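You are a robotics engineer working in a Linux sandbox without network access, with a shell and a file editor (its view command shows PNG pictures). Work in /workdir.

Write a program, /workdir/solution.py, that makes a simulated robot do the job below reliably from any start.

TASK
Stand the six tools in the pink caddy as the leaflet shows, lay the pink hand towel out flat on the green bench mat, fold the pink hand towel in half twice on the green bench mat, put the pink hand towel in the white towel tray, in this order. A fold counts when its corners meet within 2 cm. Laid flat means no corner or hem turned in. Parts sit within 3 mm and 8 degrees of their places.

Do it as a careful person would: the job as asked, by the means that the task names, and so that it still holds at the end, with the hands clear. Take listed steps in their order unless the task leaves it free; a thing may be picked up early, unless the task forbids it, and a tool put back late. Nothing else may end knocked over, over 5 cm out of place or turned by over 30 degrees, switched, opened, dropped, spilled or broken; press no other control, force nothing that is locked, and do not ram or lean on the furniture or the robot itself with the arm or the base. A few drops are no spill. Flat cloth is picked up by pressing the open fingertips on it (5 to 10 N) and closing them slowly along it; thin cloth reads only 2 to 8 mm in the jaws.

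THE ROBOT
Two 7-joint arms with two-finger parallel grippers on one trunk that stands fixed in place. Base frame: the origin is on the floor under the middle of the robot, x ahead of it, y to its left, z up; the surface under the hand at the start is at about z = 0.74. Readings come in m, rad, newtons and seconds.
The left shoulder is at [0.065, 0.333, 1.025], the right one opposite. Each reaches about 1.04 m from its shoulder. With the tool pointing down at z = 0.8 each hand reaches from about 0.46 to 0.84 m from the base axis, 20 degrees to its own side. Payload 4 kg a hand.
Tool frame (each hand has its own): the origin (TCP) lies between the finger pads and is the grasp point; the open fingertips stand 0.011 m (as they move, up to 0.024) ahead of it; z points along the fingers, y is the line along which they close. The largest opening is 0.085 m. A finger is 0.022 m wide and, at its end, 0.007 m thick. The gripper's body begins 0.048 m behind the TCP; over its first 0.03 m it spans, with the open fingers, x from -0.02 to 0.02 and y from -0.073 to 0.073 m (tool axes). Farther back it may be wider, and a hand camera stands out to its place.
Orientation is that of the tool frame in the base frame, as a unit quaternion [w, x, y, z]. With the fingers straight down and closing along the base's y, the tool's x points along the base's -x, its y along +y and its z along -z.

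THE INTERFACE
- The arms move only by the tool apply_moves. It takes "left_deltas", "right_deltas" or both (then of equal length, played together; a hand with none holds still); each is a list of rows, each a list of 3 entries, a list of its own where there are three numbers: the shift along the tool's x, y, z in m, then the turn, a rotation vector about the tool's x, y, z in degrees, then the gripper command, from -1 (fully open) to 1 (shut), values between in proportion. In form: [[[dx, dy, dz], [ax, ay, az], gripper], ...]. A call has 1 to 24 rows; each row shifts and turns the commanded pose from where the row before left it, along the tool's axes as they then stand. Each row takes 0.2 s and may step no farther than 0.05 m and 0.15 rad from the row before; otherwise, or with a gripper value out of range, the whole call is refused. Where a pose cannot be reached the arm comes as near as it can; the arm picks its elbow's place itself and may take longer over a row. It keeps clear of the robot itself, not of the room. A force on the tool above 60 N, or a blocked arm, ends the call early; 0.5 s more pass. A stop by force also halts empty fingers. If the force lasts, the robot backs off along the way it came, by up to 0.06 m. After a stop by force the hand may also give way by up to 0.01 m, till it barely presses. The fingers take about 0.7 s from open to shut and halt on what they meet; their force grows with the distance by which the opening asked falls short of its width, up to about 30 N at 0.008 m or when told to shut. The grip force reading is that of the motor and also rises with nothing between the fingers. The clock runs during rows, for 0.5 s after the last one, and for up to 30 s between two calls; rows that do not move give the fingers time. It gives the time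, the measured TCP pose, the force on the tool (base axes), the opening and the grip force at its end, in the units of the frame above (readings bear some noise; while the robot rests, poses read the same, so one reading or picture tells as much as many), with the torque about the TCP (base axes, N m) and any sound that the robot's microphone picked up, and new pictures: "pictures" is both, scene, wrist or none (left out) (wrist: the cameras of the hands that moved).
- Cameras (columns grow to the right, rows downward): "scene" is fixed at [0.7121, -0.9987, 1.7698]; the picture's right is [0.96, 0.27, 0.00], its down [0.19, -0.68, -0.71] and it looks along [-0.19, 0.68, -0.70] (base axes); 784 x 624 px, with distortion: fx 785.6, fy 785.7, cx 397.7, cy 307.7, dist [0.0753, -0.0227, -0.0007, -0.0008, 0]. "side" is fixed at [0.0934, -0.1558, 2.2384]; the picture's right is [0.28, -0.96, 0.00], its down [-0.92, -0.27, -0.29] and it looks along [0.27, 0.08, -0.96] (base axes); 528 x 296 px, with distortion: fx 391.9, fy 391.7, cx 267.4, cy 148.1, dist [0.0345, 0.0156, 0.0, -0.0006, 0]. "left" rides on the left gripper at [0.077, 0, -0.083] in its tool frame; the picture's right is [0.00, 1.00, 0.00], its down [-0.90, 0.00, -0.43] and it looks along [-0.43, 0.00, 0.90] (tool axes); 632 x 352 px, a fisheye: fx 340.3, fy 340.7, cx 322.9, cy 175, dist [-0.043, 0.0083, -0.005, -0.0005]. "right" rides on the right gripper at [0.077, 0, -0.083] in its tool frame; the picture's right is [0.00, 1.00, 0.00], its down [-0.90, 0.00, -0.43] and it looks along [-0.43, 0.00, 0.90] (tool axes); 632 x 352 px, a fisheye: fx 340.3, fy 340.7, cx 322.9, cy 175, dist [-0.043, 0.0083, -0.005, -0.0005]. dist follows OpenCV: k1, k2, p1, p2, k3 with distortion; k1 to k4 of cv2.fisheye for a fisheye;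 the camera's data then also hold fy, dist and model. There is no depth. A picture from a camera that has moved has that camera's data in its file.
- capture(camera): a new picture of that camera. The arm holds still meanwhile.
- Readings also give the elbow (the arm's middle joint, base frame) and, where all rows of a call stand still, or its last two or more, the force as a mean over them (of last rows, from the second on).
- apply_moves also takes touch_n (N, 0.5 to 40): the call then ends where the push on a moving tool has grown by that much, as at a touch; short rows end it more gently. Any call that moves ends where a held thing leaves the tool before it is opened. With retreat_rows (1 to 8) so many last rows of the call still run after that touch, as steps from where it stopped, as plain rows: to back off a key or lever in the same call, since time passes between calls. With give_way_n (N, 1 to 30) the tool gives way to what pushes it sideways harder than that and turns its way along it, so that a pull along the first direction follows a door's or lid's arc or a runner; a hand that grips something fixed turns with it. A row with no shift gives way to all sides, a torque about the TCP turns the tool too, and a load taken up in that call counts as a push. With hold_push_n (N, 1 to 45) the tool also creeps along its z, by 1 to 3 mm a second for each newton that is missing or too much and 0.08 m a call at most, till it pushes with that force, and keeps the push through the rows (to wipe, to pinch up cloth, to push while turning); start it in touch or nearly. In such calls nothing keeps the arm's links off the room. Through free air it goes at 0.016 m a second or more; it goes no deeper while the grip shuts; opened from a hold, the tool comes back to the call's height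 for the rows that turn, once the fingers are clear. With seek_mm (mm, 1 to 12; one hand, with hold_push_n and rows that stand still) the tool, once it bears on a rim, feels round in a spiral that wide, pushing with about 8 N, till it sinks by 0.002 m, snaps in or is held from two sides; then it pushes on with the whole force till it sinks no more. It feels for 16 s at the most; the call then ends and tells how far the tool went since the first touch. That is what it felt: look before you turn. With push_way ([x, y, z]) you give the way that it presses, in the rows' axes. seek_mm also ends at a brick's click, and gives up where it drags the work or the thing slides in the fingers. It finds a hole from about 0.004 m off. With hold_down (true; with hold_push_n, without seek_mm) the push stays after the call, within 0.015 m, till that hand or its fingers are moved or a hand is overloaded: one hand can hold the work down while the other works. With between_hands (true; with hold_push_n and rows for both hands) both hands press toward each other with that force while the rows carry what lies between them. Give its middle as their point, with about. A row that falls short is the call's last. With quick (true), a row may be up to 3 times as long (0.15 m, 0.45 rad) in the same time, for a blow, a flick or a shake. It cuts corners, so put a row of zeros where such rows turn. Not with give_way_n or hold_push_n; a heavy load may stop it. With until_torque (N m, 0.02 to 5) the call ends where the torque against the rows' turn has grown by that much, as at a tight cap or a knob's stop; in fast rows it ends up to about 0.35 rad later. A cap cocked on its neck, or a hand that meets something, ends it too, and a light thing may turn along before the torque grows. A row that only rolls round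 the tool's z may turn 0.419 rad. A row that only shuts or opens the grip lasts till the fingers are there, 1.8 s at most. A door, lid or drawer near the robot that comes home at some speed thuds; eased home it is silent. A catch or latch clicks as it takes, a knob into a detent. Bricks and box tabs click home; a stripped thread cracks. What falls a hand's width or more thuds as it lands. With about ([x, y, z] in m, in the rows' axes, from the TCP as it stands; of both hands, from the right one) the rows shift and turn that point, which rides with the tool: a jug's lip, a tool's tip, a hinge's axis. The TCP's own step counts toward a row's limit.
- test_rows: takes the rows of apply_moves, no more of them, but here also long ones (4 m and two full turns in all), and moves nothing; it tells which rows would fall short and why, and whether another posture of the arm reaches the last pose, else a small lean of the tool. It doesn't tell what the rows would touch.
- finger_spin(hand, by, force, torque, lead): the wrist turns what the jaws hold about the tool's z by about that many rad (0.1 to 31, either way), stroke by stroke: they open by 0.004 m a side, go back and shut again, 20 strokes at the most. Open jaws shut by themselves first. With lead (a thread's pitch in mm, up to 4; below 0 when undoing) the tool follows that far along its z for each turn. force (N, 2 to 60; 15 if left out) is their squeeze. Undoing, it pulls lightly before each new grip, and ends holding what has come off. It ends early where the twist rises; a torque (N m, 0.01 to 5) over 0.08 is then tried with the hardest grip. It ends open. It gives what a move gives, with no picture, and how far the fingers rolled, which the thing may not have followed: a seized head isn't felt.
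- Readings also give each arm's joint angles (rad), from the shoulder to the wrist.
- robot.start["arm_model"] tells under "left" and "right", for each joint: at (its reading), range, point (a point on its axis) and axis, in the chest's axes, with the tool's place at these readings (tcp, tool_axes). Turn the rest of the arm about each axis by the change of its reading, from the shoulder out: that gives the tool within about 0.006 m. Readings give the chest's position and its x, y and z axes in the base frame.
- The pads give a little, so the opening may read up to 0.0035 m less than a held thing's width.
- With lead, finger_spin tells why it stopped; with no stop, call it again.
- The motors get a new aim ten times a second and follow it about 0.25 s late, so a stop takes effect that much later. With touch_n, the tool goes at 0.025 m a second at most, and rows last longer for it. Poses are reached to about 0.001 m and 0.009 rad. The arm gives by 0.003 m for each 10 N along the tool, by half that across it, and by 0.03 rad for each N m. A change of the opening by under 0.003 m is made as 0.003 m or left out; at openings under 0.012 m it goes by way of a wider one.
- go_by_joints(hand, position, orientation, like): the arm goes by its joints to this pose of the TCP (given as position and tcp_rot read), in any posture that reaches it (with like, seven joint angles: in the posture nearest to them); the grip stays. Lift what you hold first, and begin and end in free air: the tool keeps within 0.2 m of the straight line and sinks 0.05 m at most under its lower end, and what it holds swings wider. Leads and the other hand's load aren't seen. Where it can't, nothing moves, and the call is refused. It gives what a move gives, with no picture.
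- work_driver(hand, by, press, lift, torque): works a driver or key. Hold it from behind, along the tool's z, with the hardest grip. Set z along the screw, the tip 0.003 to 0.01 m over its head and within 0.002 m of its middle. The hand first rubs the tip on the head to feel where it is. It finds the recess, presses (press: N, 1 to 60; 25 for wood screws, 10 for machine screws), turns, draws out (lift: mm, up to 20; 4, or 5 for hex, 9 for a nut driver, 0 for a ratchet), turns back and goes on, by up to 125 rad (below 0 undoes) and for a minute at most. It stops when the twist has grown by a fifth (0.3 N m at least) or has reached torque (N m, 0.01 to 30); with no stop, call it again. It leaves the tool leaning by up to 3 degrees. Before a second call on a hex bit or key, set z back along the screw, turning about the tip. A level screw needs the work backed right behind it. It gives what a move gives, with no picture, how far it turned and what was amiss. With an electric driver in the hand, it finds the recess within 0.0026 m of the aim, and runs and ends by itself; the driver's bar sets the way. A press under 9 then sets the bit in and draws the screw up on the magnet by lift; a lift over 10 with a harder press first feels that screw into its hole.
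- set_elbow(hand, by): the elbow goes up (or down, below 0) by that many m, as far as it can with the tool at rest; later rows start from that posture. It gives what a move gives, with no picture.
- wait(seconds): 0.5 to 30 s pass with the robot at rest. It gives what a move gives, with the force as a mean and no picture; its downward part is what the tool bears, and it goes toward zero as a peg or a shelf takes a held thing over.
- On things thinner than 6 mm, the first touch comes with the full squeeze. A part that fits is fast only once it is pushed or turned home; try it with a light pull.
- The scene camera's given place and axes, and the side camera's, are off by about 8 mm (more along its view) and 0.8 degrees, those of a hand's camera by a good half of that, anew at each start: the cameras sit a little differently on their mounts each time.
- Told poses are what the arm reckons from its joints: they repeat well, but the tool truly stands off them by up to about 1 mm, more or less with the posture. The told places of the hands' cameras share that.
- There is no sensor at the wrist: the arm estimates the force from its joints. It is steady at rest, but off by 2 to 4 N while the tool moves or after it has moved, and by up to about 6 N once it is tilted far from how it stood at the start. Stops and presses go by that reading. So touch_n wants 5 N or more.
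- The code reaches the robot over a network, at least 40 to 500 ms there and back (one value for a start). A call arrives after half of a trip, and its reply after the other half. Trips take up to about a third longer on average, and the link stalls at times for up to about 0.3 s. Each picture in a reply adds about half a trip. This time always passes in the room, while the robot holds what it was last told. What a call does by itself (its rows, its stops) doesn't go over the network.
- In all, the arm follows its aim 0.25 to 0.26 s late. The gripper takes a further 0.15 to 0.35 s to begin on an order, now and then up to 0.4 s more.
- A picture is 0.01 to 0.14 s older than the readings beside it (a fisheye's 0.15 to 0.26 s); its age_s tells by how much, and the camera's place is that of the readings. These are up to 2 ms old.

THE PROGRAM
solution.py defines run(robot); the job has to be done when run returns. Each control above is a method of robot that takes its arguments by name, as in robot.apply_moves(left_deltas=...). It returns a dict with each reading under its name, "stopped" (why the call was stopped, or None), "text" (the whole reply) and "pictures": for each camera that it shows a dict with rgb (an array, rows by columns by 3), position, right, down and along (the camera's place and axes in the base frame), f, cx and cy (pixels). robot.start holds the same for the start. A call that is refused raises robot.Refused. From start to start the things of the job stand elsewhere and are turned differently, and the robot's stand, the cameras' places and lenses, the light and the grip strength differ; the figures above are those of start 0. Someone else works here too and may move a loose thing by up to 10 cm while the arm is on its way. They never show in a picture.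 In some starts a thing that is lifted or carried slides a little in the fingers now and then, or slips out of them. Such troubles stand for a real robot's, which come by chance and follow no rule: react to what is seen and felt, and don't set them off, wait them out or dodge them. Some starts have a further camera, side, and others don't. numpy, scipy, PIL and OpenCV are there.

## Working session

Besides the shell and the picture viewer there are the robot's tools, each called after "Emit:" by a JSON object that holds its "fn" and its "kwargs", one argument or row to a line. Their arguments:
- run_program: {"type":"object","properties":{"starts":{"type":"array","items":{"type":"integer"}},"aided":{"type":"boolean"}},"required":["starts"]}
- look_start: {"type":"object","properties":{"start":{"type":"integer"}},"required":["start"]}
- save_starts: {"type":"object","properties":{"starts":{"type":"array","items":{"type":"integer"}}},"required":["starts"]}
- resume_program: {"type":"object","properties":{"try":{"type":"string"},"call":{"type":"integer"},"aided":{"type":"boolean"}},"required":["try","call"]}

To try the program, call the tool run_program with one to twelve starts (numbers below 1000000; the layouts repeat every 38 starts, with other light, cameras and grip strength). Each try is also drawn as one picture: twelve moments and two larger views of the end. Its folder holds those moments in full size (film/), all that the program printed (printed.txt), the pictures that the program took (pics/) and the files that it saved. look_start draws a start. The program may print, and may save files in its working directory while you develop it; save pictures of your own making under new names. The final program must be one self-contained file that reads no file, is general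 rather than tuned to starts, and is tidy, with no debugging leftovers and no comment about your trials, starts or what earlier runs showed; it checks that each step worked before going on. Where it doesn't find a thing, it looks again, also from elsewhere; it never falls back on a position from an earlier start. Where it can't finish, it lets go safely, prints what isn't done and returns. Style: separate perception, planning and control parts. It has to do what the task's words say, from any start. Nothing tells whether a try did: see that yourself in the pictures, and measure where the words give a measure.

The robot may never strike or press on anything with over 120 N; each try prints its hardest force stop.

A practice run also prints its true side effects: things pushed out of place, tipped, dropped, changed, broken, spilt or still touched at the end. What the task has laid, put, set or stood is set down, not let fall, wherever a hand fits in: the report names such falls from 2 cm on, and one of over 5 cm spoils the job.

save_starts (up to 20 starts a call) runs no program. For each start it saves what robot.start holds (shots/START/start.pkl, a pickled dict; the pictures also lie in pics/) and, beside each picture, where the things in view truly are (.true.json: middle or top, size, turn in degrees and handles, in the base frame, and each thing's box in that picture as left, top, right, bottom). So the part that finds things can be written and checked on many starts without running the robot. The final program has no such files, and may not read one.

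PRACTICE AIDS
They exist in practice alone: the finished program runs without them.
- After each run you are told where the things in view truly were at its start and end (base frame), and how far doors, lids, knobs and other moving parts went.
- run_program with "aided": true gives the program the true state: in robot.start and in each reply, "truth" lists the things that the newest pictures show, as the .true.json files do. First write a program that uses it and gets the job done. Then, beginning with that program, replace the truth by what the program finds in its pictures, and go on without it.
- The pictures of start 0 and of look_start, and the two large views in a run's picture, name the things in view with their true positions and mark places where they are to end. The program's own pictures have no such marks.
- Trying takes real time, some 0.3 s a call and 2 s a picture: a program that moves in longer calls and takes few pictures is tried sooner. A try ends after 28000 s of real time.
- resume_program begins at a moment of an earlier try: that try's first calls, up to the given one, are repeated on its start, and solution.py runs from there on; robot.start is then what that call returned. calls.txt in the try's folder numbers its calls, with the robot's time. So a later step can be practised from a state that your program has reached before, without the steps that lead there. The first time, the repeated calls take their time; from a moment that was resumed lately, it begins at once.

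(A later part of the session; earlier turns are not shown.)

```bash
cd /workdir && cat src/a_core.py src/c_towel.py && cat dev/st.py dev/sc.py dev/tf.py dev/hooks.py dev/skip.py dev/film.py dev/var.py dev/res.py dev/x1.py dev/build.sh dev/ed.py
```

```text
"""Fills the manicure caddy, then spreads the hand towel, folds it twice and puts it in the tray.

The file has four parts: models of the things, perception (pictures to poses), planning (poses to
grasps and arm postures) and control (moves, and the checked steps of the job).
"""
import functools
import itertools
import math
from dataclasses import dataclass, field

import cv2
import numpy as np
from scipy import ndimage
from scipy.optimize import least_squares
from scipy.spatial.transform import Rotation

# ======================================================================================
# Geometry
# ======================================================================================

HANDS = ("left", "right")
UP = np.array([0.0, 0.0, 1.0])
TOOL_DOWN = np.diag([-1.0, 1.0, -1.0])


def rot(axis, degrees):
    """Rotation matrix about 'x', 'y', 'z' or a vector."""
    if isinstance(axis, str):
        axis = np.eye(3)["xyz".index(axis)]
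    return Rotation.from_rotvec(unit(axis) * math.radians(degrees)).as_matrix()


def unit(v):
    v = np.asarray(v, float)
    return v / (np.linalg.norm(v, axis=-1, keepdims=True) + 1e-12)


def at_height(xy, z):
    xy = np.asarray(xy, float)[..., :2]
    return np.concatenate([xy, np.full(xy.shape[:-1] + (1,), z)], axis=-1)


def heading(v):
    return math.degrees(math.atan2(v[1], v[0]))


def direction(degrees):
    return np.array([math.cos(math.radians(degrees)), math.sin(math.radians(degrees))])


def wrap(degrees, period=360.0):
    return (degrees + period / 2) % period - period / 2


def hand_axes(yaw, pitch=0.0):
    """Fingers down, turned by yaw; a pitch above 0 points them toward the camera's side."""
    return rot("z", yaw) @ TOOL_DOWN @ rot("y", pitch)


class Pose:
    """A rigid placement: position p and axes R."""

    def __init__(self, p, R=None):
        self.p = np.array(p, float)
        self.R = np.eye(3) if R is None else np.array(R, float)

    def __matmul__(self, other):
        return Pose(self.p + self.R @ other.p, self.R @ other.R)

    def inverse(self):
        return Pose(-self.R.T @ self.p, self.R.T)

    def to_world(self, points):
        return np.asarray(points, float) @ self.R.T + self.p

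    def to_local(self, points):
        return (np.asarray(points, float) - self.p) @ self.R

    def shifted(self, by):
        return Pose(self.p + by, self.R)

    def raised(self, by):
        return self.shifted(UP * by)

    def nudged(self, twist):
        """Shifted by twist[:3] and turned by twist[3:], both along its own axes."""
        return self @ Pose(twist[:3], Rotation.from_rotvec(twist[3:]).as_matrix())

    def turn_to(self, other):
        return Rotation.from_matrix(self.R.T @ other.R).as_rotvec()

    def toward(self, other, share):
        turn = Rotation.from_rotvec(self.turn_to(other) * share).as_matrix()
        return Pose(self.p + (other.p - self.p) * share, self.R @ turn)

    @property
    def yaw(self):
        return heading(self.R[:, 0])


def upright(xy, z, yaw):
    return Pose(at_height(xy, z), rot("z", yaw))


class Setback(Exception):
    """A step did not work out."""


class NoWay(Setback):
    """A hand cannot get to a place; it has not moved."""



# ---------------------------------------------------------------- the towel's outline

OUTLINE_STEP = 0.002


def towel_outline(views, mat, z=BENCH_Z + CLOTH):
    """The outline of the towel from above, counterclockwise in even steps, or None."""
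    chart = bench_chart(mat, 0.001)
    mask = cv2.GaussianBlur(chart.shows(views, ["towel", "washed-out towel"], z), (0, 0), 1.0) > 0.5
    contours, _ = cv2.findContours(mask.astype(np.uint8), cv2.RETR_EXTERNAL, cv2.CHAIN_APPROX_NONE)
    if not contours:
        return None
    outline = ndimage.gaussian_filter1d(chart.place(max(contours, key=cv2.contourArea)[:, 0]), 1.5, axis=0, mode="wrap")
    if abs(area_of(outline)) < 0.004:
        return None
    outline = np.r_[outline, outline[:1]][::int(np.sign(area_of(outline)))]
    along = np.r_[0, np.cumsum(np.linalg.norm(np.diff(outline, axis=0), axis=1))]
    steps = np.arange(0, along[-1], OUTLINE_STEP)
    return np.stack([np.interp(steps, along, outline[:, k]) for k in range(2)], axis=1)


def cross(a, b):
    return a[..., 0] * b[..., 1] - a[..., 1] * b[..., 0]


def area_of(outline):
    return cross(outline, np.roll(outline, -1, axis=0)).sum() / 2


def seen_whole(outline, view):
    """Whether the view shows the bench all round the outline."""
    outward = unit(np.roll(outline, -3, axis=0) - np.roll(outline, 3, axis=0))[:, ::-1] * [1, -1]
    return (view.covers(at_height(outline + 0.005 * outward, BENCH_Z)) < 0.5).sum() < 3


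def heap_of(outline):
    """The crumpled towel as a thing to keep clear of: its shape and pose."""
    middle = outline.mean(axis=0)
    hull = cv2.convexHull((outline - middle).astype(np.float32))
    section = cv2.approxPolyDP(hull, 0.005, True)[:, 0].astype(float)
    return Shape("towel", [Solid("towel", section, 0, 0.05)]), upright(middle, BENCH_Z, 0)


@dataclass(eq=False)
class Tip:
    """A point of the outline that stands out, and the headings in which the outline comes and goes."""
    point: np.ndarray
    coming: float
    going: float

    @property
    def angle(self):
        return 180 - wrap(self.going - self.coming)

    @property
    def outward(self):
        return self.coming + wrap(self.going - self.coming) / 2 - 90


def tips_of(outline):
    def ahead(steps):
        return np.roll(outline, -steps, axis=0)

    before, after = unit(outline - ahead(-10)), unit(ahead(10) - outline)
    turn = np.degrees(np.arctan2(cross(before, after), (before * after).sum(axis=1)))
    peaks = np.flatnonzero((turn >= ndimage.maximum_filter1d(turn, 21, mode="wrap")) & (turn > 30))
    return [Tip(outline[k], heading(ahead(-3)[k] - ahead(-16)[k]), heading(ahead(16)[k] - ahead(3)[k])) for k in peaks]


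class Sheet:
    """The four-sided figure that fits an outline: its corners, counterclockwise, and how well it fits."""

    def __init__(self, outline):
        self.outline = outline
        corners = cv2.boxPoints(cv2.minAreaRect((outline * 1000).astype(np.float32))).astype(float) / 1000
        self.corners = corners[::int(np.sign(area_of(corners)))]
        for _ in range(3):
            depths = self.depths(outline)
            nearest = np.abs(depths).argmin(axis=1)
            lines = [self.side_line(k, outline[nearest == k]) for k in range(4)]
            self.corners = np.array([p + u * cross(q - p, v) / cross(u, v)
                                     for (p, u), (q, v) in zip(lines[-1:] + lines, lines)])
        self.dent = np.abs(self.depths(outline).min(axis=1)).max()
        self.bluntness = np.linalg.norm(self.corners[:, None] - outline, axis=-1).min(axis=1)

    @property
    def edges(self):
        return np.roll(self.corners, -1, axis=0) - self.corners

    @property
    def sides(self):
        return np.linalg.norm(self.edges, axis=1)

    @property
    def middle(self):
        return self.corners.mean(axis=0)

    def depths(self, points):
        """How far inside each of the sides the points lie."""
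        return cross(unit(self.edges), points[:, None] - self.corners)

    def side_line(self, k, points):
        """A point on the line that fits the points of a side, and its direction."""
        along = unit(self.edges[k])
        if len(points) < 15:
            return self.corners[k], along
        vx, vy, x, y = cv2.fitLine((points * 1000).astype(np.float32), cv2.DIST_HUBER, 1.0, 0.01, 0.01).ravel()
        fitted = np.array([vx, vy], float)
        return np.array([x, y], float) / 1000, fitted if abs(fitted @ along) > 0.9 else along

    def toward(self, bearing):
        """The number of the side that faces most nearly this way."""
        return int(cross(direction(bearing), unit(self.edges)).argmax())

    def misfit(self, length, width):
        """How far the sides are, at most, from those of such a rectangle."""
        return min(np.abs(self.sides - np.tile(pair, 2)).max() for pair in ((length, width), (width, length)))

    def is_flat(self):
        return (self.misfit(TOWEL_LENGTH, TOWEL_WIDTH) < 0.01 and self.bluntness.max() < 0.008 and self.dent < 0.008
                and area_of(self.outline) > 0.97 * TOWEL_LENGTH * TOWEL_WIDTH)
import sys,re,glob,ast,numpy as np
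V='-v' in sys.argv
def fmt(v): return '%+d,%+d'%tuple(np.round(v))
for f in sorted(sum([glob.glob(f'/workdir/runs/{p}/log.txt') for p in sys.argv[1:]],[]),key=lambda f:int(f.split('start')[-1].split('/')[0].split('_')[0])):
    out=[]; kind=''; order=None; g=''; pend=False
    for l in open(f):
        if 'CARRY' in l:
            way=float(l.split(' way ')[1].split()[0]); kind=l.split()[-1]; out.append('|%s w%d'%(kind,round(way)))
            u=np.array([np.cos(np.radians(way)),np.sin(np.radians(way))]); M=np.array([u,[-u[1],u[0]]])
        m=re.findall(r' w=([0-9.]+)',l)
        if pend and m: out.append('g'+'/'.join('%.0f'%(float(x)*1e3) for x in m)); pend=False
        if 'hold_push' in l and m and float(m[0])<0.03: pend=True
        if 'left the' in l: out.append('SLIP')
        if 'tool passed' in l: out.append('FORCE')
        if 'SETBACK' in l: out.append('['+l.split('SETBACK')[1].strip()[:50]+']')
        if 'VERDICT' in l: out.append('<'+l.split('VERDICT')[1].strip()[:60]+'>')
        if 'TOWEL' in l:
            c=np.array(ast.literal_eval(re.search(r'\[\[.*?\]\]',l).group()),float); o=l.split(' open ')[1].split()[0]; tag=l.split('TOWEL')[1].split()[0]
            if tag=='hang':
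                if kind=='F1': rear=np.argsort(c[:,:2]@u)[:2]; rear=sorted(rear,key=lambda i:-c[i,:2]@M[1]); tops=rear
                if kind=='F2' : i=int(np.argmin([c[t,:2]@u for t in tops])); order=[3-tops[1-i],tops[1-i],tops[i],3-tops[i]]
            if tag!='look' and not V: continue
            if tag!='look': o=tag[:2]
            if kind=='F1' and tag!='hang': out.append(f"{o} L{fmt(M@(c[tops[0]]-c[3-tops[0]])[:2])} R{fmt(M@(c[tops[1]]-c[3-tops[1]])[:2])}")
            elif kind in('F2','L4') and order and not(kind=='F2' and tag=='hang'):
                h=max(np.linalg.norm(a[:2]-b[:2]) for a in c for b in c)
                out.append(f"{o} "+' '.join(fmt(M@(c[i]-c[order[0]])[:2]) for i in order[1:])+f" ={h:.0f} ^{float(l.split()[-1])*1000-740:.0f}")
            elif tag=='look': out.append(o)
    print(f.split('/')[-2][9:],' '.join(out).replace('|L1 ','|'))
import sys,glob,json,cv2,numpy as np
# sc.py x y runs... : zoomed scene captures around a point + last hand picture
c=np.array([float(sys.argv[1]),float(sys.argv[2]),0.77]); half=80; z=2.5; out=[]
for run in sys.argv[3:]:
    for f in sorted(glob.glob(f'/workdir/runs/{run}/pics/*_scene.png'))[1:]+sorted(glob.glob(f'/workdir/runs/{run}/pics/*_left.png'))[-1:]:
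        j=json.load(open(f[:-3]+'json')); im=cv2.imread(f)
        q=np.array([j['right'],j['down'],j['along']])@(c-j['position']); u,v=int(j['f']*q[0]/q[2]+j['cx']),int(j['f']*q[1]/q[2]+j['cy'])
        u=np.clip(u,half,im.shape[1]-half); v=np.clip(v,half,im.shape[0]-half)
        cr=cv2.resize(im[v-half:v+half,u-half:u+half],None,fx=z,fy=z,interpolation=cv2.INTER_CUBIC)
        cv2.putText(cr,run[:3]+' '+f.split('/')[-1][:3],(3,14),0,0.5,(0,0,0),1); out.append(cr)
n=4
while len(out)%n: out.append(out[0]*0)
cv2.imwrite('/workdir/view/v.png',np.vstack([np.hstack(out[i:i+n]) for i in range(0,len(out),n)]))
exec(open('/workdir/dev/tw.py').read().split("if __name__")[0])
def zoom(run,d,res=0.001,W=300,H=260):
    v=mkview(d['view']); t=d['truth']['pink hand towel']; o=np.r_[np.array(t['centre'][:2])+[H*res/2,W*res/2],0.75]
    im=ortho(v,o,[0,-1,0],[-1,0,0],W,H,res); f=lambda c:(int((o[1]-c[1])/res),int((o[0]-c[0])/res))
    for k,c in enumerate(t['own_corners']): cv2.circle(im,f(c),2,(0,255,255),1); cv2.putText(im,str(k),(f(c)[0]+3,f(c)[1]),0,0.35,(255,255,0),1)
    cv2.putText(im,f"{run[4:]} #{d['n']}",(3,12),0,0.45,(0,0,0),1); return im
if __name__=='__main__':
    n=int(sys.argv[1]); save([zoom(r,d) for r in sys.argv[2:] for d in list(towels(r))[-n:]],6 if n!=4 else 4)


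# ---- development logging
import time as _time
_LOG = open("log.txt", "a"); _T = {}; _t0 = _time.time(); _RIG = []
np.set_printoptions(precision=4, suppress=True, linewidth=200)
def log(*a):
    print(f"{_RIG[0].readings['time'] if _RIG else 0:6.1f} {_time.time()-_t0:5.0f}", *a, file=_LOG, flush=True)
def _note(r):
    for x in r.get("truth") or []: _T[x["name"]] = x
_NAMES = {"caddy": "manicure caddy", "parts board": "left manicure caddy parts board"}
def _tr(shape):
    x = _T.get(_NAMES.get(shape.name, shape.name))
    return "" if not x or "centre" not in x else f"TRUE {x['centre']} yaw {x.get('yaw')} tilt {x.get('tilt')} z {x.get('foot_top_z')}"
def _ps(P): return "None" if P is None else f"{P.p} yaw {P.yaw:.1f} z {P.R[:,2].round(3)}"
def _wrap(owner, name, after=None, before=None):
    f = owner[name] if isinstance(owner, dict) else getattr(owner, name)
    def g(*a, **k):
        if before: before(*a, **k)
        r = f(*a, **k)
        if after: after(r, *a, **k)
        return r
    if isinstance(owner, dict): owner[name] = g
    else: setattr(owner, name, g)
_N = [0]
def _called(r, rig, control, **k):
    L = rig.readings; _note(L); _N[0] += 1
    hands = [h for h in HANDS if h + "_deltas" in k or k.get("hand") == h]
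    n = max([len(v) for kk, v in k.items() if kk.endswith("_deltas")] or [0])
    g = {kk: v for kk, v in k.items() if kk in ("touch_n", "hold_push_n", "seek_mm", "quick")}
    extra = [l[:200] for l in L["text"].split("\n") if l and not l.startswith(("left_", "right_", "time", "chest", "left joints", "right joints", "stops so", "hardest"))]
    log(f"  #{_N[0]} {control[:5]} {n or ''} {g or ''}", *[f"| {h[0]} {L[h+'_position']} e={((rig.pose(h).p-rig.aims[h].p)*1e3).round(1)} {np.degrees(rig.aims[h].turn_to(rig.pose(h))).round(1)} F={L[h+'_contact_force']} w={L[h+'_gripper_width']} gf={L[h+'_finger_force']}" for h in hands], (L["stopped"] or "")[:60], [x for x in extra if not x.startswith("stopped in row")] or "")
_wrap(Rig, "call", _called)
def _init(r, rig, robot):
    _RIG[:] = [rig]; _note(robot.start); cap = robot.capture
    def capture(**k):
        x = cap(**k); _note(x); _N[0] += 1; log(f"  #{_N[0]} capture", k["camera"]); return x
    try: robot.capture = capture
    except Exception as e: log("no capture hook", e)
_wrap(Rig, "__init__", _init)
G = globals()
_QUIET = [0]
def _loud(name, after):
    def before(*a, **k): _QUIET[0] += 1
    def aft(r, *a, **k): _QUIET[0] -= 1; after(r, *a, **k)
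    _wrap(G, name, aft, before)
_loud("find_holder", lambda r, sh, *a: log("find", sh.name, _ps(r), _tr(sh)))
_loud("find_tool", lambda r, sh, *a: log("find", sh.name, _ps(r), _tr(sh)))
_wrap(G, "find_mat", lambda r, *a: log("mat", _ps(r)))
_wrap(G, "find_tray", lambda r, *a: log("tray", _ps(r), _T.get("towel tray")))
_wrap(G, "track", lambda r, sh, *a, **k: _QUIET[0] or log("track", sh.name, r[1].met, "/", r[1].expected, (r[1].values * 1000).round(1), _ps(r[0]), _tr(sh)))
_wrap(G, "calibrate", lambda r, *a, **k: log("calibrate", (r[2].values * 1000).round(1), r[2].met, "/", r[2].expected))
def _held(r, tool, held, hand, view, tipped):
    x = _T.get(tool.name) or {}
    def e(P): return None if P is None or not x else ((np.array(x["centre"]) - (hand @ P).to_world(UP * tool.height / 2)) * 1e3).round(1)
    log("INHAND", tool.name, "true-nominal", e(held), "true-fit", e(r), "fit tip", r and np.degrees(held.turn_to(r)).round(0), "tilt", x.get("tilt"), "yaw", x and round(wrap(x["yaw"] - (hand @ held).yaw, tool.symmetry), 1))
    _dump("held", tool=tool.name, held=(held.p, held.R), hand=(hand.p, hand.R), view=view.src)
_wrap(G, "find_held", _held)
_wrap(G, "plan_seating", lambda r, a, tool, *_: log("plan", tool.name, r))
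_wrap(G, "plan_relay", lambda r, a, tool, pose: log("relay", tool.name, r and (r[0], _ps(r[1]))))
_wrap(G, "plan_route", lambda r, *a: (r is None or r.gap < 0.012) and log("route gap", r and r.gap))
def _sb(self, *a): Exception.__init__(self, *a); log("SETBACK", *a)
Setback.__init__ = _sb

import pickle as _pk
def _viewed(r, rig, camera, picture): r.src = (dict(picture), rig.mount_errors.get(camera), rig.greys.get(camera), rig.width(camera) if camera in HANDS else None, (rig.pose(camera).p, rig.pose(camera).R) if camera in HANDS else None)
_wrap(Rig, "view", _viewed)
def _dump(kind, **k):
    with open(f"d{_N[0]:03d}_{kind}.pkl", "wb") as f: _pk.dump(dict(k, truth=dict(_T)), f)

def _towel(tag=""):
    x = _T.get("pink hand towel") or {}
    c = np.array(x.get("own_corners", np.zeros((4, 3))))
    d = lambda i, j: int(round(np.linalg.norm(c[i] - c[j]) * 1e3))
    log("TOWEL", tag, (c * 1000).round().astype(int).tolist(), "sides", [d(i, (i + 1) % 4) for i in range(4)], "diag", [d(0, 2), d(1, 3)], "open", x.get("lies_open"), "top", x.get("top_z"))
def _looked(r, job, *a, **k):
    s = Sheet(r); _towel("look")
    log("SHEET", (s.corners * 1000).round().astype(int).tolist(), "sides", (s.sides * 1000).round(), "dent %.1f" % (s.dent * 1e3), "blunt", (s.bluntness * 1000).round(), "area %.3f" % (area_of(r) / TOWEL_LENGTH / TOWEL_WIDTH))
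    _dump("towel", view=job.view.src, outline=r, things={sh.name: (P.p, P.R) for sh, P in job.things.items()}, place=job.place)
_wrap(TowelJob, "look", _looked)
def _carry(job, holds, lay, *a, **k):
    fold = isinstance(lay, Turnover)
    log("CARRY", *[f"{h} {H.pose.p} yaw {wrap(H.pose.yaw+180):.0f} cost {H.cost:.1f}" for h, H in holds.items()], "way", lay.way, "end", (lay.ends[1] + lay.ends[-1]) / 2 if fold else lay.end, "kind", ("F" if fold else "L") + str(next(iter(holds.values())).pinch.layers))
    _dump("carry", holds={h: (H.pose.p, H.pose.R) for h, H in holds.items()})
_wrap(TowelJob, "carry", None, _carry); _wrap(TowelJob, "turn_over", None, _carry)

def _skip(self):
    self.bench.park(other(self.hand)); self.find_holders(); self.calibrate()
    for tool in TOOLS:
        x = _T.get(tool.name)
        if x and not x["tilt"]: self.things[tool] = upright(x["centre"], x["foot_top_z"][0], x["yaw"])
CaddyJob.run = _skip

_glide = Rig.glide; _FILM = [False]
def _g(rig, paths, *a, **k):
    n = len(next(iter(paths.values())))
    if n == 9 and _FILM[0]: _towel("hang")
    r = _glide(rig, paths, *a, **k)
    if n == 9 and _FILM[0]: rig.robot.capture(camera="scene"); _towel("laid")
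    return r
Rig.glide = _g
def _cf(job, holds, lay): _FILM[0] = not getattr(lay, "wipe", 0)
_wrap(TowelJob, "carry", None, _cf); _wrap(TowelJob, "turn_over", None, _cf)

import os as _os
VAR = int(_os.getcwd().split("start")[-1].split("_")[0]) // 38
log("NOTE variant", VAR)
if VAR == 1: FOLD[1].update(height=0.028, brush=0.045); FOLD[2].update(height=0.032, opening=0.06, hem=0.045, short=0.042); STOW.update(aside=0.035)
if VAR == 2: FOLD[1].update(shift=0.015); FOLD[2].update(height=0.044, brush=0.05); STOW.update(opening=0.08, inset=0.06)

import os as _os, json as _json
_RUN = int(_os.path.basename(_os.getcwd())[:3])
def resumed(robot, src):
    d = _pk.load(open(src, "rb")); log("keys", "arm_model" in robot.start)
    rig = Rig(robot); bench = Bench(rig)
    rig.mount_errors["left"], rig.greys["left"] = d["view"][1], d["view"][2]
    shapes = {s.name: s for s in [MAT, TRAY, CADDY, BOARD] + TOOLS}
    for n, P in d["things"].items(): bench.things[shapes[n]] = Pose(*P)
    job = TowelJob(bench); job.place = d["place"]
    return job, Sheet(d["outline"])
def side_look(job, point, way):
    """camera looks at the point from the bearing 'way'"""
    for pitch, out in ((-25, 0.0),):
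        R = hand_axes(way + 180, pitch); look = R @ np.array([-0.43, 0, 0.9])
        pose = Pose(at_height(point, BENCH_Z) - look * 0.19 - R @ CAMERA_ON_HAND, R)
        job.rig.set_fingers(["left"], FULL_OPENING, rest=0)
        try: job.bench.travel("left", pose); job.rig.look("left")
        except Setback: pass

def turnover(job, sheet, way, a=0.033, opening=0.05, release=0, short=0.008, h=0.028, layers=2, inset=0.02, lead=0.0, push=8):
    rig = job.rig
    k = sheet.toward(way + 180); c0, c1 = sheet.corners[k], sheet.corners[(k + 1) % 4]; d0, d1 = sheet.corners[k - 1], sheet.corners[(k + 2) % 4]
    e = unit(c1 - c0); u = unit(d0 + d1 - c0 - c1); way = heading(u)
    P = [c0 + inset * e + a * u, c1 - inset * e + a * u]; s = a + opening / 2
    E = [d0 + inset * e - (s + short) * u, d1 - inset * e - (s + short) * u]
    pinches = [Pinch(way, {0: p}, layers, opening) for p in P]
    holds, lay = plan_carry(job.arounds(), pinches, Lay(np.mean(E, axis=0), way, 0.07, np.linalg.norm(P[0] - P[1]), 0.0))
    log("CARRY way", way, "end", np.mean([d0, d1], axis=0), "drag")
    rig.set_fingers(holds, opening, rest=0)
    job.approach(holds)
    U = at_height(u, 0)
    rig.glide({n: [H.pose.raised(0.014)] for n, H in holds.items()}, step=0.02)
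    rig.glide({n: [H.pose.raised(-0.002)] for n, H in holds.items()}, step=0.004, touch_n=10)
    rig.set_fingers(holds, None, rows=5, rest=0, hold_push_n=push)
    job.shift(dict.fromkeys(holds, U * lead), 0.0, rows=5, rest=0, hold_push_n=push)
    E = [x - (opening / 2 - lead - 0.004) * u for x in E]
    _towel("pinched")
    paths = {}
    for n, H in holds.items():
        i = int(np.argmin([np.linalg.norm(H.pinch.point - p) for p in P])); p0 = P[i] + lead * u; r = np.linalg.norm(E[i] - p0) / 2
        paths[n] = [by_fingertips(at_height(p0 + (E[i] - p0) * (1 - math.cos(t)) / 2, BENCH_Z + 0.008 + (h - 0.008) * t / math.pi + 0.75 * r * math.sin(t)), H.pose.R) for t in np.radians(np.linspace(20, 180, 9))]
    rig.glide(paths, step=0.015)
    if release == 0:
        rig.set_fingers(holds, 0.025, rows=2, rest=2)
        job.shift(dict.fromkeys(holds, 0.03 * U), step=0.008)
        job.shift(dict.fromkeys(holds, 0.015 * (U + UP)), step=0.008)
    elif release == 1:
        job.shift(dict.fromkeys(holds, 0.03 * U), 0.085, rows=6, rest=2)
    rig.robot.capture(camera="scene")
    job.lift_off(holds)
    rig.robot.capture(camera="scene"); _towel("free")
def run(robot):
    job, sheet = resumed(robot, "/workdir/runs/014_start0/d060_towel.pkl")
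    _FILM[0] = True
    turnover(job, sheet, -90, **{20: dict(inset=0.028), 21: dict(inset=0.028, opening=0.06, a=0.04, release=1)}[_RUN])
    sheet = Sheet(job.look(z=BENCH_Z + 3 * CLOTH))
#!/bin/bash
# build.sh [extra dev files...]
cd /workdir; for f in $(cat dev/parts.txt); do cat src/$f.py; done > solution.py
for f in "$@"; do cat dev/$f.py >> solution.py; done
python3 -m py_compile solution.py && wc -l solution.py
def sub(f,a,b,n=1):
    f='/workdir/'+(f if '/' in f else f'src/{f}.py'); s=open(f).read(); assert s.count(a)>=1,(f,a); open(f,'w').write(s.replace(a,b) if n==0 else s.replace(a,b,n))
def cut(f,a,b,new):
    f='/workdir/'+(f if '/' in f else f'src/{f}.py'); s=open(f).read(); i=s.index(a); j=s.index(b,i) if b else len(s); open(f,'w').write(s[:i]+new+s[j:])
```

```bash
cd /workdir && python dev/st.py '022_*' -v | head -80; cat runs/022_start0/log.txt | cut -c1-200 | tail -70
```

```text
0 0.44 |w0 g4/4 0.94 |w180 g4/4 1.0 |F1 w0 g4/4 la L-83,-9 R-83,-10 0.52 L-67,-8 R-68,-10 |F2 w-90 g10/8 la +7,-70 -88,-59 -90,+0 =119 ^63 0.27 +7,-71 +6,-47 -14,+0 =74 ^36 |L4 w-101 g14 ha +14,-66 +19,-41 +5,-1 =67 ^119 la +58,-45 +65,-37 +58,-1 =75 ^63 0.24 +64,-41 +83,-47 +71,-2 =95 ^49
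3 0.49 |w0 g4/5 1.0 |F1 w-1 g4/4 la L-83,-8 R-85,-8 0.52 L-72,-10 R-72,-8 |F2 w-91 g8/5 la +11,-71 -84,-72 -88,-8 =117 ^92 0.28 +12,-72 +19,-60 -4,-17 =73 ^42 |L4 w-116 g18 ha +18,-54 +25,-26 +8,-4 =56 ^125 la +61,-64 +66,-35 +50,-14 =88 ^60 0.23 +78,-70 +82,-38 +60,-15 =105 ^47
8 0.38 |w0 g3/4 0.98 |w180 g4/5 1.0 |F1 w0 g4/4 la L-83,-9 R-79,-9 0.51 L-61,-7 R-68,-7 |F2 w-90 g7/8 la +6,-65 -95,-50 -89,+7 =119 ^63 0.27 +7,-66 +16,-45 -10,-1 =67 ^38 |L4 w-67 g18 ha -8,-58 +11,-22 -15,+1 =60 ^132 la -12,-38 +5,-1 -21,+20 =60 ^68 0.24 +16,-38 +26,-12 +3,+27 =66 ^56
21 0.38 |w0 g7/6 0.87 |w180 g4/4 1.0 |F1 w0 g4/4 la L-81,-10 R-80,-10 0.53 L-60,-9 R-73,-8 |F2 w-89 g8/8 la +4,-77 -98,-42 -102,+6 =134 ^62 [the right hand has no clear way]
40 0.44 |w0 g5/4 1.0 |F1 w1 g4/4 la L-83,-7 R-80,-8 0.52 L-69,-8 R-67,-9 |F2 w-87 g10/10 la +7,-68 -107,-56 -116,-3 =140 ^60 0.26 +11,-67 -67,-65 -113,-10 =136 ^64 |L4 w-95 g12 ha -29,-59 -41,+62 -62,+121 =183 ^116 la -46,-21 +89,+41 +57,+98 =156 ^52 0.31 -46,-16 +109,+39 +56,+98 =164 ^50
43 0.38 |w0 g7/4 0.95 |w180 g4/4 1.0 |F1 w0 g4/4 la L-77,-7 R-76,-8 0.5 L-67,-7 R-68,-10
48 0.43 |w0 g5/11 0.9 |w180 g5/5 1.0 |F1 w-1 g4/4 la L-81,-8 R-77,-12 0.51 L-58,-8 R-73,-11 |F2 w-91 g13/8 la +8,-74 -91,-46 -133,+0 =159 ^57 0.27 +19,-72 -32,-55 -133,-24 =159 ^61 |L4 w-79 g12 ha +10,-68 +37,-134 +20,-48 =139 ^136 la +58,-36 +182,-127 +132,-46 =222 ^64 0.35 +65,-33 +245,-129 +134,-43 =276 ^50
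56 0.36 |w3 g7/4 0.95 |w183 g4/4 1.0 |F1 w3 g4/4 la L-77,-11 R-79,-13 0.52 L-52,-12 R-67,-14 |F2 w-88 g8/8 la +7,-65 -108,-46 -129,+2 =152 ^56 0.26 +5,-66 -67,-60 -103,+11 =133 ^59 |L4 w-61 g12 ha +10,-24 -44,-14 -85,+18 =103 ^132 la +106,-30 +90,-12 +47,+22 =111 ^71 0.26 +117,-35 +113,-31 +52,+20 =123 ^77
88 0.34 |w0 g7/3 0.98 |w180 g4/4 1.0 |F1 w1 g4/4 la L-80,+13 R-85,+12 0.5 L-74,+20 R-49,+16
90 0.44 |w0 g4/6 0.94 |w180 g4/4 1.0 |F1 w0 g4/5 la L-79,-17 R-82,-19 0.5 L-43,-20 R-74,-19 |F2 w-90 g9/7 la +16,-75 -60,-29 -192,-98 =216 ^77 0.31 +16,-75 +8,-33 -195,-97 =218 ^53 |L4 w-78 g7 ha -12,-76 -9,+42 -147,-79 =183 ^158 la -1,-78 +129,+37 -42,-92 =215 ^56 0.34 -2,-78 +131,+51 -38,-93 =222 ^52
96 0.4 |w0 g4/7 0.98 |w180 g4/5 SLIP 1.0 |F1 w1 g4/4 la L-87,-7 R-80,-7 0.52 L-67,-6 R-65,-6 |F2 w-90 g13/8 la +5,-65 -92,-57 -95,+2 =120 ^62 0.27 +6,-65 +11,-41 -17,+2 =71 ^39 |L4 w-61 g19 ha -9,-60 +1,-15 -17,+4 =64 ^125 la +51,-73 +51,-19 +31,-4 =89 ^68 0.23 +83,-82 +89,-40 +73,-11 =116 ^51
99 0.37 |w0 g6/4 0.89 |w180 g4/4 1.0 |F1 w0 g4/4 la L-86,-12 R-82,-11 0.51 L-63,-11 R-70,-12 |F2 w-91 g9/4 la +19,-64 -79,-59 -79,-10 =112 ^65 0.26 +20,-67 +26,-49 +4,-1 =70 ^40 |L4 w-75 g15 ha -1,-49 +12,-34 +18,+10 =61 ^118 la +63,-61 +79,-50 +79,-2 =93 ^63 0.24 +93,-60 +102,-43 +89,+9 =111 ^50
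 196.4   436   #65 apply 5 {'hold_push_n': 8} | l [0.3233, 0.0949, 0.7674] e=[0. 0. 0.] [0. 0. 0.] F=[-0.1, -1.0, 9.2] w=0.0044 gf=30.1 | r [0.3254, -0.1475, 0.7674] e=[0. 0. 0.] [0. 0. 0.] F=[1.2, -0
 198.1   442   #66 apply 5  | l [0.3233, 0.0959, 0.7724] e=[ 0.  1. -3.] [-0.2 -0.2  0.2] F=[-0.6, -1.2, -2.0] w=0.0044 gf=29.5 | r [0.3249, -0.1488, 0.7721] e=[0. 0. 0.] [0. 0. 0.] F=[1.1, 1.0, 0.1] 
 198.1   442 TOWEL hang [[308, 110, 743], [306, -168, 743], [625, -165, 747], [626, 112, 747]] sides [278, 319, 277, 318] diag [420, 425] open 0.93 top 0.764
 203.5   462   #67 apply 24  | l [0.4802, 0.089, 0.824] e=[0. 0. 0.] [0. 0. 0.] F=[-0.6, 0.5, 0.4] w=0.0044 gf=29.8 | r [0.4823, -0.156, 0.8281] e=[-0.6  0.6  0.3] [0.1 0.2 0. ] F=[0.7, 0.8, -0.6] w=0
 204.7   467   #68 apply 3  | l [0.4978, 0.0882, 0.7841] e=[-0.3  0.7 -1.9] [-0.2  0.1  0.3] F=[0.1, 0.2, 3.2] w=0.0044 gf=29.7 | r [0.5002, -0.1563, 0.7863] e=[-0.2  0.9  0.3] [-0.   0.2  0. ] F=[0.6
 204.7   470   #69 capture scene
 204.7   470 TOWEL laid [[484, 101, 752], [484, -176, 753], [567, -165, 748], [567, 111, 748]] sides [277, 84, 276, 84] diag [279, 299] open 0.52 top 0.778
 211.6   496   #70 apply 4  | l [0.4976, 0.0882, 0.7827] e=[0. 0. 0.] [0. 0. 0.] F=[0.1, -0.2, -0.1] w=0.0253 gf=0.0 | r [0.4998, -0.1561, 0.7864] e=[-0.6  1.1  0.4] [-0.   0.2  0. ] F=[0.4, 0.4, -0.2
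 213.2   501   #71 apply 5  | l [0.5331, 0.0883, 0.7826] e=[ 0.5 -0.2 -0.1] [0. 0. 0.] F=[0.6, 0.9, 0.2] w=0.0253 gf=0.0 | r [0.5349, -0.1563, 0.7856] e=[-0.5  0.6 -0.4] [-0.   0.3  0. ] F=[-0.5, 1.0,
 214.4   505   #72 apply 3  | l [0.5476, 0.0887, 0.7973] e=[ 0.   0.1 -0.4] [0. 0. 0.] F=[-0.7, 1.4, 0.3] w=0.0253 gf=0.1 | r [0.55, -0.1561, 0.8013] e=[-0.4  0.7  0.3] [-0.   0.2  0. ] F=[0.2, 1.3, -
 215.6   506   #73 apply 3  | l [0.5472, 0.0886, 0.857] e=[-0.4  0.  -0.7] [0. 0. 0.] F=[-0.3, 1.0, -1.3] w=0.0253 gf=0.1 | r [0.5496, -0.1559, 0.8612] e=[-0.8  0.9  0.2] [0.1 0.2 0. ] F=[-0.1, 1.0, -
 216.9   508   #74 apply 3  | r [0.5486, -0.1545, 0.9241] e=[-1.   1.4 -0.2] [ 0. -0. -0.] F=[0.9, 1.2, -0.4] w=0.0255 gf=0.1  
 223.9   515   #75 go_by   | r [0.4045, -0.3948, 1.0401] e=[-0.5  0.2  0.1] [ 0.1 -0.1  0.4] F=[1.4, 1.1, 0.1] w=0.0255 gf=0.1  
 225.1   516   #76 apply 3  | l [0.5478, 0.0882, 0.9239] e=[ 0.4 -0.3 -0.5] [0. 0. 0.] F=[-2.0, 0.5, -0.6] w=0.0253 gf=0.1  
 226.6   518   #77 apply 1  | l [0.5479, 0.0881, 0.9236] e=[ 0.5 -0.4 -0.8] [0. 0. 0.] F=[-1.8, 0.2, -0.3] w=0.0849 gf=0.0  
 232.6   523   #78 go_by   | l [0.4798, -0.0249, 1.1464] e=[ 0.3  0.1 -0.7] [ 0.2 -0.2  0.2] F=[-0.6, 0.3, -0.2] w=0.0849 gf=0.1  
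 232.6   525   #79 capture left
 232.6   525 TOWEL look [[501, 103, 757], [499, -175, 762], [567, -165, 747], [568, 111, 748]] sides [278, 70, 276, 68] diag [276, 295] open 0.52 top 0.762
 232.6   525 SHEET [[394, 112], [395, -170], [570, -175], [568, 114]] sides [282. 175. 289. 175.] dent 13.0 blunt [ 2.  4. 15.  2.] area 0.498
 232.6   526 CARRY left [0.5445 0.0738 0.7664] yaw 0 cost 0.0 right [0.4095 0.0721 0.7691] yaw 0 cost 1.2 way -89.63346861375081 end [ 0.4821 -0.0697] kind F2
 235.2   528   #80 apply 1  | l [0.4794, -0.025, 1.1475] e=[-0.1  0.   0.4] [ 0.2 -0.1  0.2] F=[-1.0, 0.5, -0.8] w=0.0499 gf=0.0 | r [0.4047, -0.3947, 1.0401] e=[-0.3  0.3  0.1] [ 0.1 -0.2 -0.2] F=[1.
 246.1   537   #81 go_by   | l [0.5443, 0.1538, 0.9311] e=[-0.2  0.   0.1] [ 0.  -0.2 -0.1] F=[-1.5, 0.9, -1.3] w=0.0499 gf=0.0  
 251.4   543   #82 go_by   | r [0.4096, -0.0077, 0.9307] e=[ 0.1  0.2 -0.3] [ 0.1 -0.1  0.1] F=[0.8, 0.6, -0.9] w=0.0504 gf=0.1  
 253.2   545   #83 apply 6  | l [0.5446, 0.0735, 0.8262] e=[ 0.1 -0.3 -0.2] [-0.1 -0.1 -0.1] F=[-0.4, -0.4, -1.9] w=0.0499 gf=0.1 | r [0.4093, 0.0729, 0.829] e=[-0.2  0.8 -0.1] [ 0.2 -0.1  0.1] F=[1.4
 254.4   546   #84 apply 3  | l [0.5443, 0.0735, 0.7799] e=[-0.2 -0.3 -0.5] [ 0.  -0.1 -0.1] F=[-0.5, -0.8, 0.4] w=0.0499 gf=0.2 | r [0.4094, 0.0724, 0.7831] e=[-0.1  0.3  0. ] [ 0.1 -0.1  0.1] F=[1.5
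 256.1   551   #85 apply 5 {'touch_n': 10} | l [0.5447, 0.0737, 0.7673] e=[ 0.2 -0.1  2.9] [ 0.  -0.2 -0.1] F=[-0.8, 0.7, 4.9] w=0.0499 gf=0.4 | r [0.4099, 0.0722, 0.7694] e=[0.4 0.1 2.3] [ 0.1 -0.2  
 257.7   556   #86 apply 5 {'hold_push_n': 8} | l [0.5449, 0.0732, 0.7662] e=[ 0.4 -0.6  1.8] [ 0.  -0.1 -0.1] F=[-1.9, 1.3, 8.7] w=0.0508 gf=1.5 | r [0.4107, 0.073, 0.7686] e=[1.2 0.9 1.5] [-0.1 -0.2
 261.2   573   #87 apply 5 {'hold_push_n': 8} | l [0.5459, 0.0722, 0.7695] e=[0. 0. 0.] [0. 0. 0.] F=[0.2, 0.7, 8.7] w=0.0115 gf=27.0 | r [0.4119, 0.0749, 0.7721] e=[0. 0. 0.] [0. 0. 0.] F=[1.8, 2.5, 
 262.9   583   #88 apply 5  | l [0.5442, 0.0734, 0.7725] e=[0. 0. 0.] [0. 0. 0.] F=[-1.0, -0.2, 1.3] w=0.0103 gf=22.8 | r [0.4107, 0.0726, 0.7744] e=[0. 0. 0.] [0. 0. 0.] F=[3.2, 3.2, 1.6] w=0.0085 gf
 262.9   583 TOWEL hang [[505, 88, 759], [496, -155, 766], [564, -147, 748], [564, 94, 743]] sides [243, 71, 241, 61] diag [243, 259] open 0.45 top 0.773
 266.9   601   #89 apply 17  | l [0.5435, -0.0727, 0.8021] e=[-1.9 -1.1  0.1] [0.2 0.3 0. ] F=[-4.2, 0.8, 1.1] w=0.0099 gf=21.5 | r [0.4094, -0.0684, 0.8] e=[ 0.4 -0.6  0.1] [0.4 0.1 0.3] F=[3.8, 0.0,
 266.9   603   #90 capture scene
 266.9   603 TOWEL laid [[504, -59, 790], [494, -154, 761], [564, -147, 748], [563, -57, 762]] sides [100, 72, 91, 65] diag [114, 119] open 0.27 top 0.803
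 269.3   612   #91 apply 4  | l [0.5452, -0.0718, 0.8019] e=[-0.2 -0.2 -0.1] [0.1 0.  0.1] F=[0.0, -0.9, -0.4] w=0.0248 gf=0.0 | r [0.4088, -0.0682, 0.7993] e=[-0.2 -0.4 -0.6] [0.4 0.1 0.3] F=[1.4, 0.
 271.1   617   #92 apply 6  | l [0.5454, -0.1115, 0.8016] e=[-0.2  0.1 -0.4] [-0.   0.   0.1] F=[0.6, 1.6, -0.9] w=0.0248 gf=0.1 | r [0.4089, -0.1083, 0.799] e=[-0.3 -0.5 -0.9] [0.4 0.1 0.3] F=[0.9, 0
 272.3   620   #93 apply 3  | l [0.5456, -0.1266, 0.817] e=[-0.1  0.  -0. ] [0.1 0.  0.1] F=[-0.7, 0.5, -1.4] w=0.0248 gf=0.1 | r [0.4092, -0.1233, 0.8149] e=[-0.1 -0.5 -0. ] [0.4 0.1 0.3] F=[1.2, 1.1
 273.6   623   #94 apply 3  | l [0.5455, -0.1263, 0.8768] e=[-0.2  0.3 -0.2] [0.1 0.  0.1] F=[-0.1, 0.6, -0.5] w=0.0248 gf=0.0 | r [0.4088, -0.1242, 0.875] e=[-0.5 -1.4  0.1] [0.4 0.1 0.3] F=[1.5, 0.5
 273.6   624 route gap 0.0035011441474290805
 275.9   626   #95 apply 7  | r [0.4088, -0.1246, 1.0263] e=[ 0.  -0.4 -0.5] [0.1 0.4 0.3] F=[1.3, 0.7, -0.9] w=0.0248 gf=0.1  
 282.3   632   #96 go_by   | r [0.4052, -0.3949, 1.0395] e=[ 0.2  0.1 -0.5] [-0.4 -0.   0.1] F=[1.5, 0.5, -0.7] w=0.0248 gf=0.0  
 283.4   635   #97 apply 2  | l [0.5453, -0.1263, 0.9241] e=[-0.2  0.  -0.3] [-0. -0. -0.] F=[0.9, -1.4, -1.5] w=0.0248 gf=0.1  
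 285.0   636   #98 apply 1  | l [0.5454, -0.1266, 0.9244] e=[-0.1 -0.3  0. ] [-0. -0. -0.] F=[0.1, -1.3, -0.6] w=0.0851 gf=0.1  
 294.7   645   #99 go_by   | l [0.4797, -0.0249, 1.147] e=[ 0.2  0.1 -0.1] [-0.2  0.1 -0. ] F=[-0.5, 0.1, -0.8] w=0.0851 gf=0.2  
 294.7   646   #100 capture left
 294.7   646 TOWEL look [[517, -153, 759], [493, -154, 757], [564, -147, 746], [564, -133, 752]] sides [24, 72, 15, 52] diag [49, 74] open 0.27 top 0.776
 294.7   646 SHEET [[391, -142], [562, -155], [572, -7], [399, -6]] sides [172. 148. 173. 137.] dent 12.3 blunt [ 5. 14.  2.  3.] area 0.244
 294.7   646 CARRY right [ 0.4805 -0.094   0.7678] yaw -4 cost 0.0 way -100.50000000007951 end [ 0.5304 -0.2991] kind L4
 296.7   648   #101 apply 1  | r [0.4051, -0.3947, 1.0394] e=[ 0.1  0.3 -0.6] [ 0.1 -0.2  0.1] F=[1.3, -0.2, -0.5] w=0.0699 gf=0.1  
 300.2   651   #102 go_by   | l [0.405, 0.2649, 1.0401] e=[ 0.  -0.1  0.1] [-0.2 -0.2  0.1] F=[-0.8, -0.3, 0.0] w=0.0851 gf=0.2  
 307.6   659   #103 go_by   | r [0.4807, -0.0944, 0.9313] e=[ 0.2 -0.4  0.3] [-0.1 -0.1 -0. ] F=[1.9, 0.0, 0.2] w=0.0699 gf=0.1  
 309.1   660   #104 apply 4  | r [0.4798, -0.0941, 0.8276] e=[-0.7 -0.1 -0.2] [ 0.1  0.1 -0. ] F=[1.8, 2.0, -1.0] w=0.0699 gf=0.0  
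 310.3   662   #105 apply 3  | r [0.4806, -0.0939, 0.7818] e=[ 0.1  0.1 -0. ] [ 0.   0.1 -0. ] F=[1.4, 0.2, 0.4] w=0.0699 gf=0.1  
 311.9   667   #106 apply 5 {'touch_n': 10} | r [0.4814, -0.0927, 0.7707] e=[0. 0. 0.] [0. 0. 0.] F=[0.3, -0.1, 9.1] w=0.0715 gf=3.6  
 313.5   674   #107 apply 5 {'hold_push_n': 8} | r [0.4815, -0.0929, 0.7712] e=[ 0.1 -0.2  0.5] [0. 0. 0.] F=[-0.1, 0.2, 8.2] w=0.0713 gf=2.8  
 317.5   695   #108 apply 5 {'hold_push_n': 8} | r [0.4818, -0.0935, 0.779] e=[0. 0. 0.] [0. 0. 0.] F=[0.5, 0.5, 9.6] w=0.0145 gf=28.0  
 319.2   705   #109 apply 5  | r [0.481, -0.0934, 0.7829] e=[0. 0. 0.] [0. 0. 0.] F=[2.6, 1.2, 2.1] w=0.0136 gf=25.3  
 321.6   716   #110 apply 9  | r [0.5548, -0.169, 0.8543] e=[ 0.2 -0.3 -1.3] [ 0.2  0.2 -0.3] F=[1.1, 1.0, 0.2] w=0.0129 gf=24.4  
 321.6   716 TOWEL hang [[592, -209, 809], [569, -200, 800], [636, -198, 794], [634, -203, 829]] sides [26, 67, 35, 47] diag [48, 71] open 0.15 top 0.859
 324.4   729   #111 apply 11  | r [0.5264, -0.2983, 0.7886] e=[ 0.9 -0.1  3.1] [-0.2  0.3 -0.2] F=[0.7, 1.6, 7.5] w=0.0129 gf=23.2  
 324.4   732   #112 capture scene
 324.4   732 TOWEL laid [[570, -341, 752], [563, -333, 747], [618, -284, 747], [606, -341, 783]] sides [12, 74, 68, 48] diag [75, 57] open 0.2 top 0.803
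 326.1   741   #113 apply 4 {'touch_n': 7} | r [0.5273, -0.2987, 0.7875] e=[0. 0. 0.] [0. 0. 0.] F=[1.7, 2.1, 5.5] w=0.0129 gf=24.1 stopped in row 4 (right hand): the force on the tool changed 
 328.5   752   #114 apply 9 {'hold_push_n': 6} | r [0.5199, -0.3333, 0.7847] e=[0. 0. 0.] [0. 0. 0.] F=[1.5, 1.9, -0.3] w=0.0757 gf=0.5  
 329.9   755   #115 apply 4  | r [0.5198, -0.3334, 0.8456] e=[-0.1 -0.1  0.9] [ 0.1 -0.1 -0. ] F=[1.1, 0.9, -0.6] w=0.0757 gf=0.1  
 331.2   756   #116 apply 3  | r [0.5188, -0.3331, 0.9179] e=[-1.   0.3  0.7] [0. 0. 0.] F=[0.9, 1.4, -1.4] w=0.0757 gf=0.1  
 339.3   763   #117 go_by   | r [0.405, -0.395, 1.0402] e=[0.  0.  0.2] [-0.2  0.1 -0.2] F=[0.8, 0.9, -1.5] w=0.0757 gf=0.0  
 343.0   766   #118 go_by   | l [0.3827, -0.2022, 1.1308] e=[ 0.4 -0.2  0.2] [ 0.  -0.1 -0. ] F=[-1.1, 0.5, 0.5] w=0.0851 gf=0.1  
 343.0   769   #119 capture left
 343.0   769 TOWEL look [[556, -363, 747], [565, -345, 747], [617, -290, 747], [602, -359, 752]] sides [20, 76, 71, 46] diag [95, 40] open 0.24 top 0.789
 343.0   769 SHEET [[447, -341], [605, -372], [627, -230], [451, -217]] sides [161. 143. 176. 124.] dent 10.0 blunt [ 1. 14.  3.  5.] area 0.224
```

```bash
cd /workdir && ls runs/022_start0/pics/ && python dev/sc.py 0.5 0.0 022_start0 && python - <<'E'
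import cv2
a=cv2.imread('/workdir/runs/022_start0/pics/'+sorted(__import__('os').listdir('/workdir/runs/022_start0/pics'))[0])
E
cat dev/tw.py dev/crop.py
```

```text
000_left.json
000_left.png
000_right.json
000_right.png
000_scene.json
000_scene.png
000_side.json
000_side.png
005_left.json
005_left.png
007_left.json
007_left.png
010_left.json
010_left.png
013_left.json
013_left.png
017_left.json
017_left.png
049_left.json
049_left.png
077_left.json
077_left.png
092_scene.json
092_scene.png
104_left.json
104_left.png
117_scene.json
117_scene.png
128_left.json
128_left.png
142_scene.json
142_scene.png
150_left.json
150_left.png
exec(open('/workdir/dev/L.py').read())
def towels(run):
    for f in sorted(glob.glob(f'{rundir(run)}/d*_towel.pkl')):
        d=pickle.load(open(f,'rb')); d['n']=int(os.path.basename(f)[1:4]); yield d
def topview(run,d,res=0.0014,W=340,H=340):
    v=mkview(d['view']); m=d['things']['bench mat'][0]; o=m+[0.235,0.24,0.003]
    im=ortho(v,o,[0,-1,0],[-1,0,0],W,H,res); f=lambda c:(int((o[1]-c[1])/res),int((o[0]-c[0])/res))
    for k,c in enumerate((d['truth'].get('pink hand towel') or {}).get('own_corners',[])): cv2.circle(im,f(c),3,(0,255,255),1); cv2.putText(im,str(k),(f(c)[0]+4,f(c)[1]),0,0.4,(255,255,0),1)
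    nxt=[g for g in sorted(glob.glob(f'{rundir(run)}/d*_carry.pkl')) if 0<=int(os.path.basename(g)[1:4])-d['n']<3][:1]
    for g in nxt:
        for h,P in pickle.load(open(g,'rb'))['holds'].items():
            P=Pose(*P)
            for sg in(-1,1): cv2.polylines(im,[np.array([f(P.to_world([x,sg*y,0.023])) for x,y in((-.011,.025),(.011,.025),(.011,.032),(-.011,.032))])],True,(0,0,0) if h=='left' else (0,0,255))
    cv2.putText(im,f"{run[4:]} #{d['n']} {(d['truth'].get('pink hand towel') or {}).get('lies_open')}",(3,14),0,0.5,(0,0,0),2)
    return im
if __name__=='__main__':
    rows=[[topview(r,d) for d in towels(r)] for r in sys.argv[1:]]; n=min(6,max(map(len,rows)))
    save([im for r in rows for im in r+[np.zeros_like(r[0])]*(-len(r)%n)],n)
import sys,glob,json,cv2,numpy as np,re,ast
# crop.py runs... : zoomed scene captures around the towel
def crops(run,half=90,z=3):
    out=[]
    tw=[np.array(ast.literal_eval(re.search(r'\[\[.*?\]\]',l).group()),float)/1000 for l in open(f'/workdir/runs/{run}/log.txt') if 'TOWEL' in l and 'look' not in l]
    fs=sorted(glob.glob(f'/workdir/runs/{run}/pics/*_scene.png'))[1:]
    for f,c in zip(fs,tw):
        j=json.load(open(f[:-3]+'json')); im=cv2.imread(f)
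        j=j.get('camera',j)
        p,R=np.array(j['position']),np.array([j['right'],j['down'],j['along']])
        def pr(x):
            q=R@(x-p); return np.array([j['f']*q[0]/q[2]+j['cx'],j['f']*q[1]/q[2]+j['cy']])
        u,v=pr(c.mean(0)+[0,0,0.03]).astype(int); u=np.clip(u,half,im.shape[1]-half); v=np.clip(v,half,im.shape[0]-half)
        cr=cv2.resize(im[v-half:v+half,u-half:u+half],None,fx=z,fy=z,interpolation=cv2.INTER_CUBIC)
        cv2.putText(cr,run+' '+f[-13:-10],(3,14),0,0.5,(0,0,0),1); out.append(cr)
    return out
if __name__=='__main__':
    ims=sum([crops(r) for r in sys.argv[1:]],[]); n=3
    while len(ims)%n: ims.append(ims[0]*0)
    cv2.imwrite('/workdir/view/v.png',np.vstack([np.hstack(ims[i:i+n]) for i in range(0,len(ims),n)]))
```

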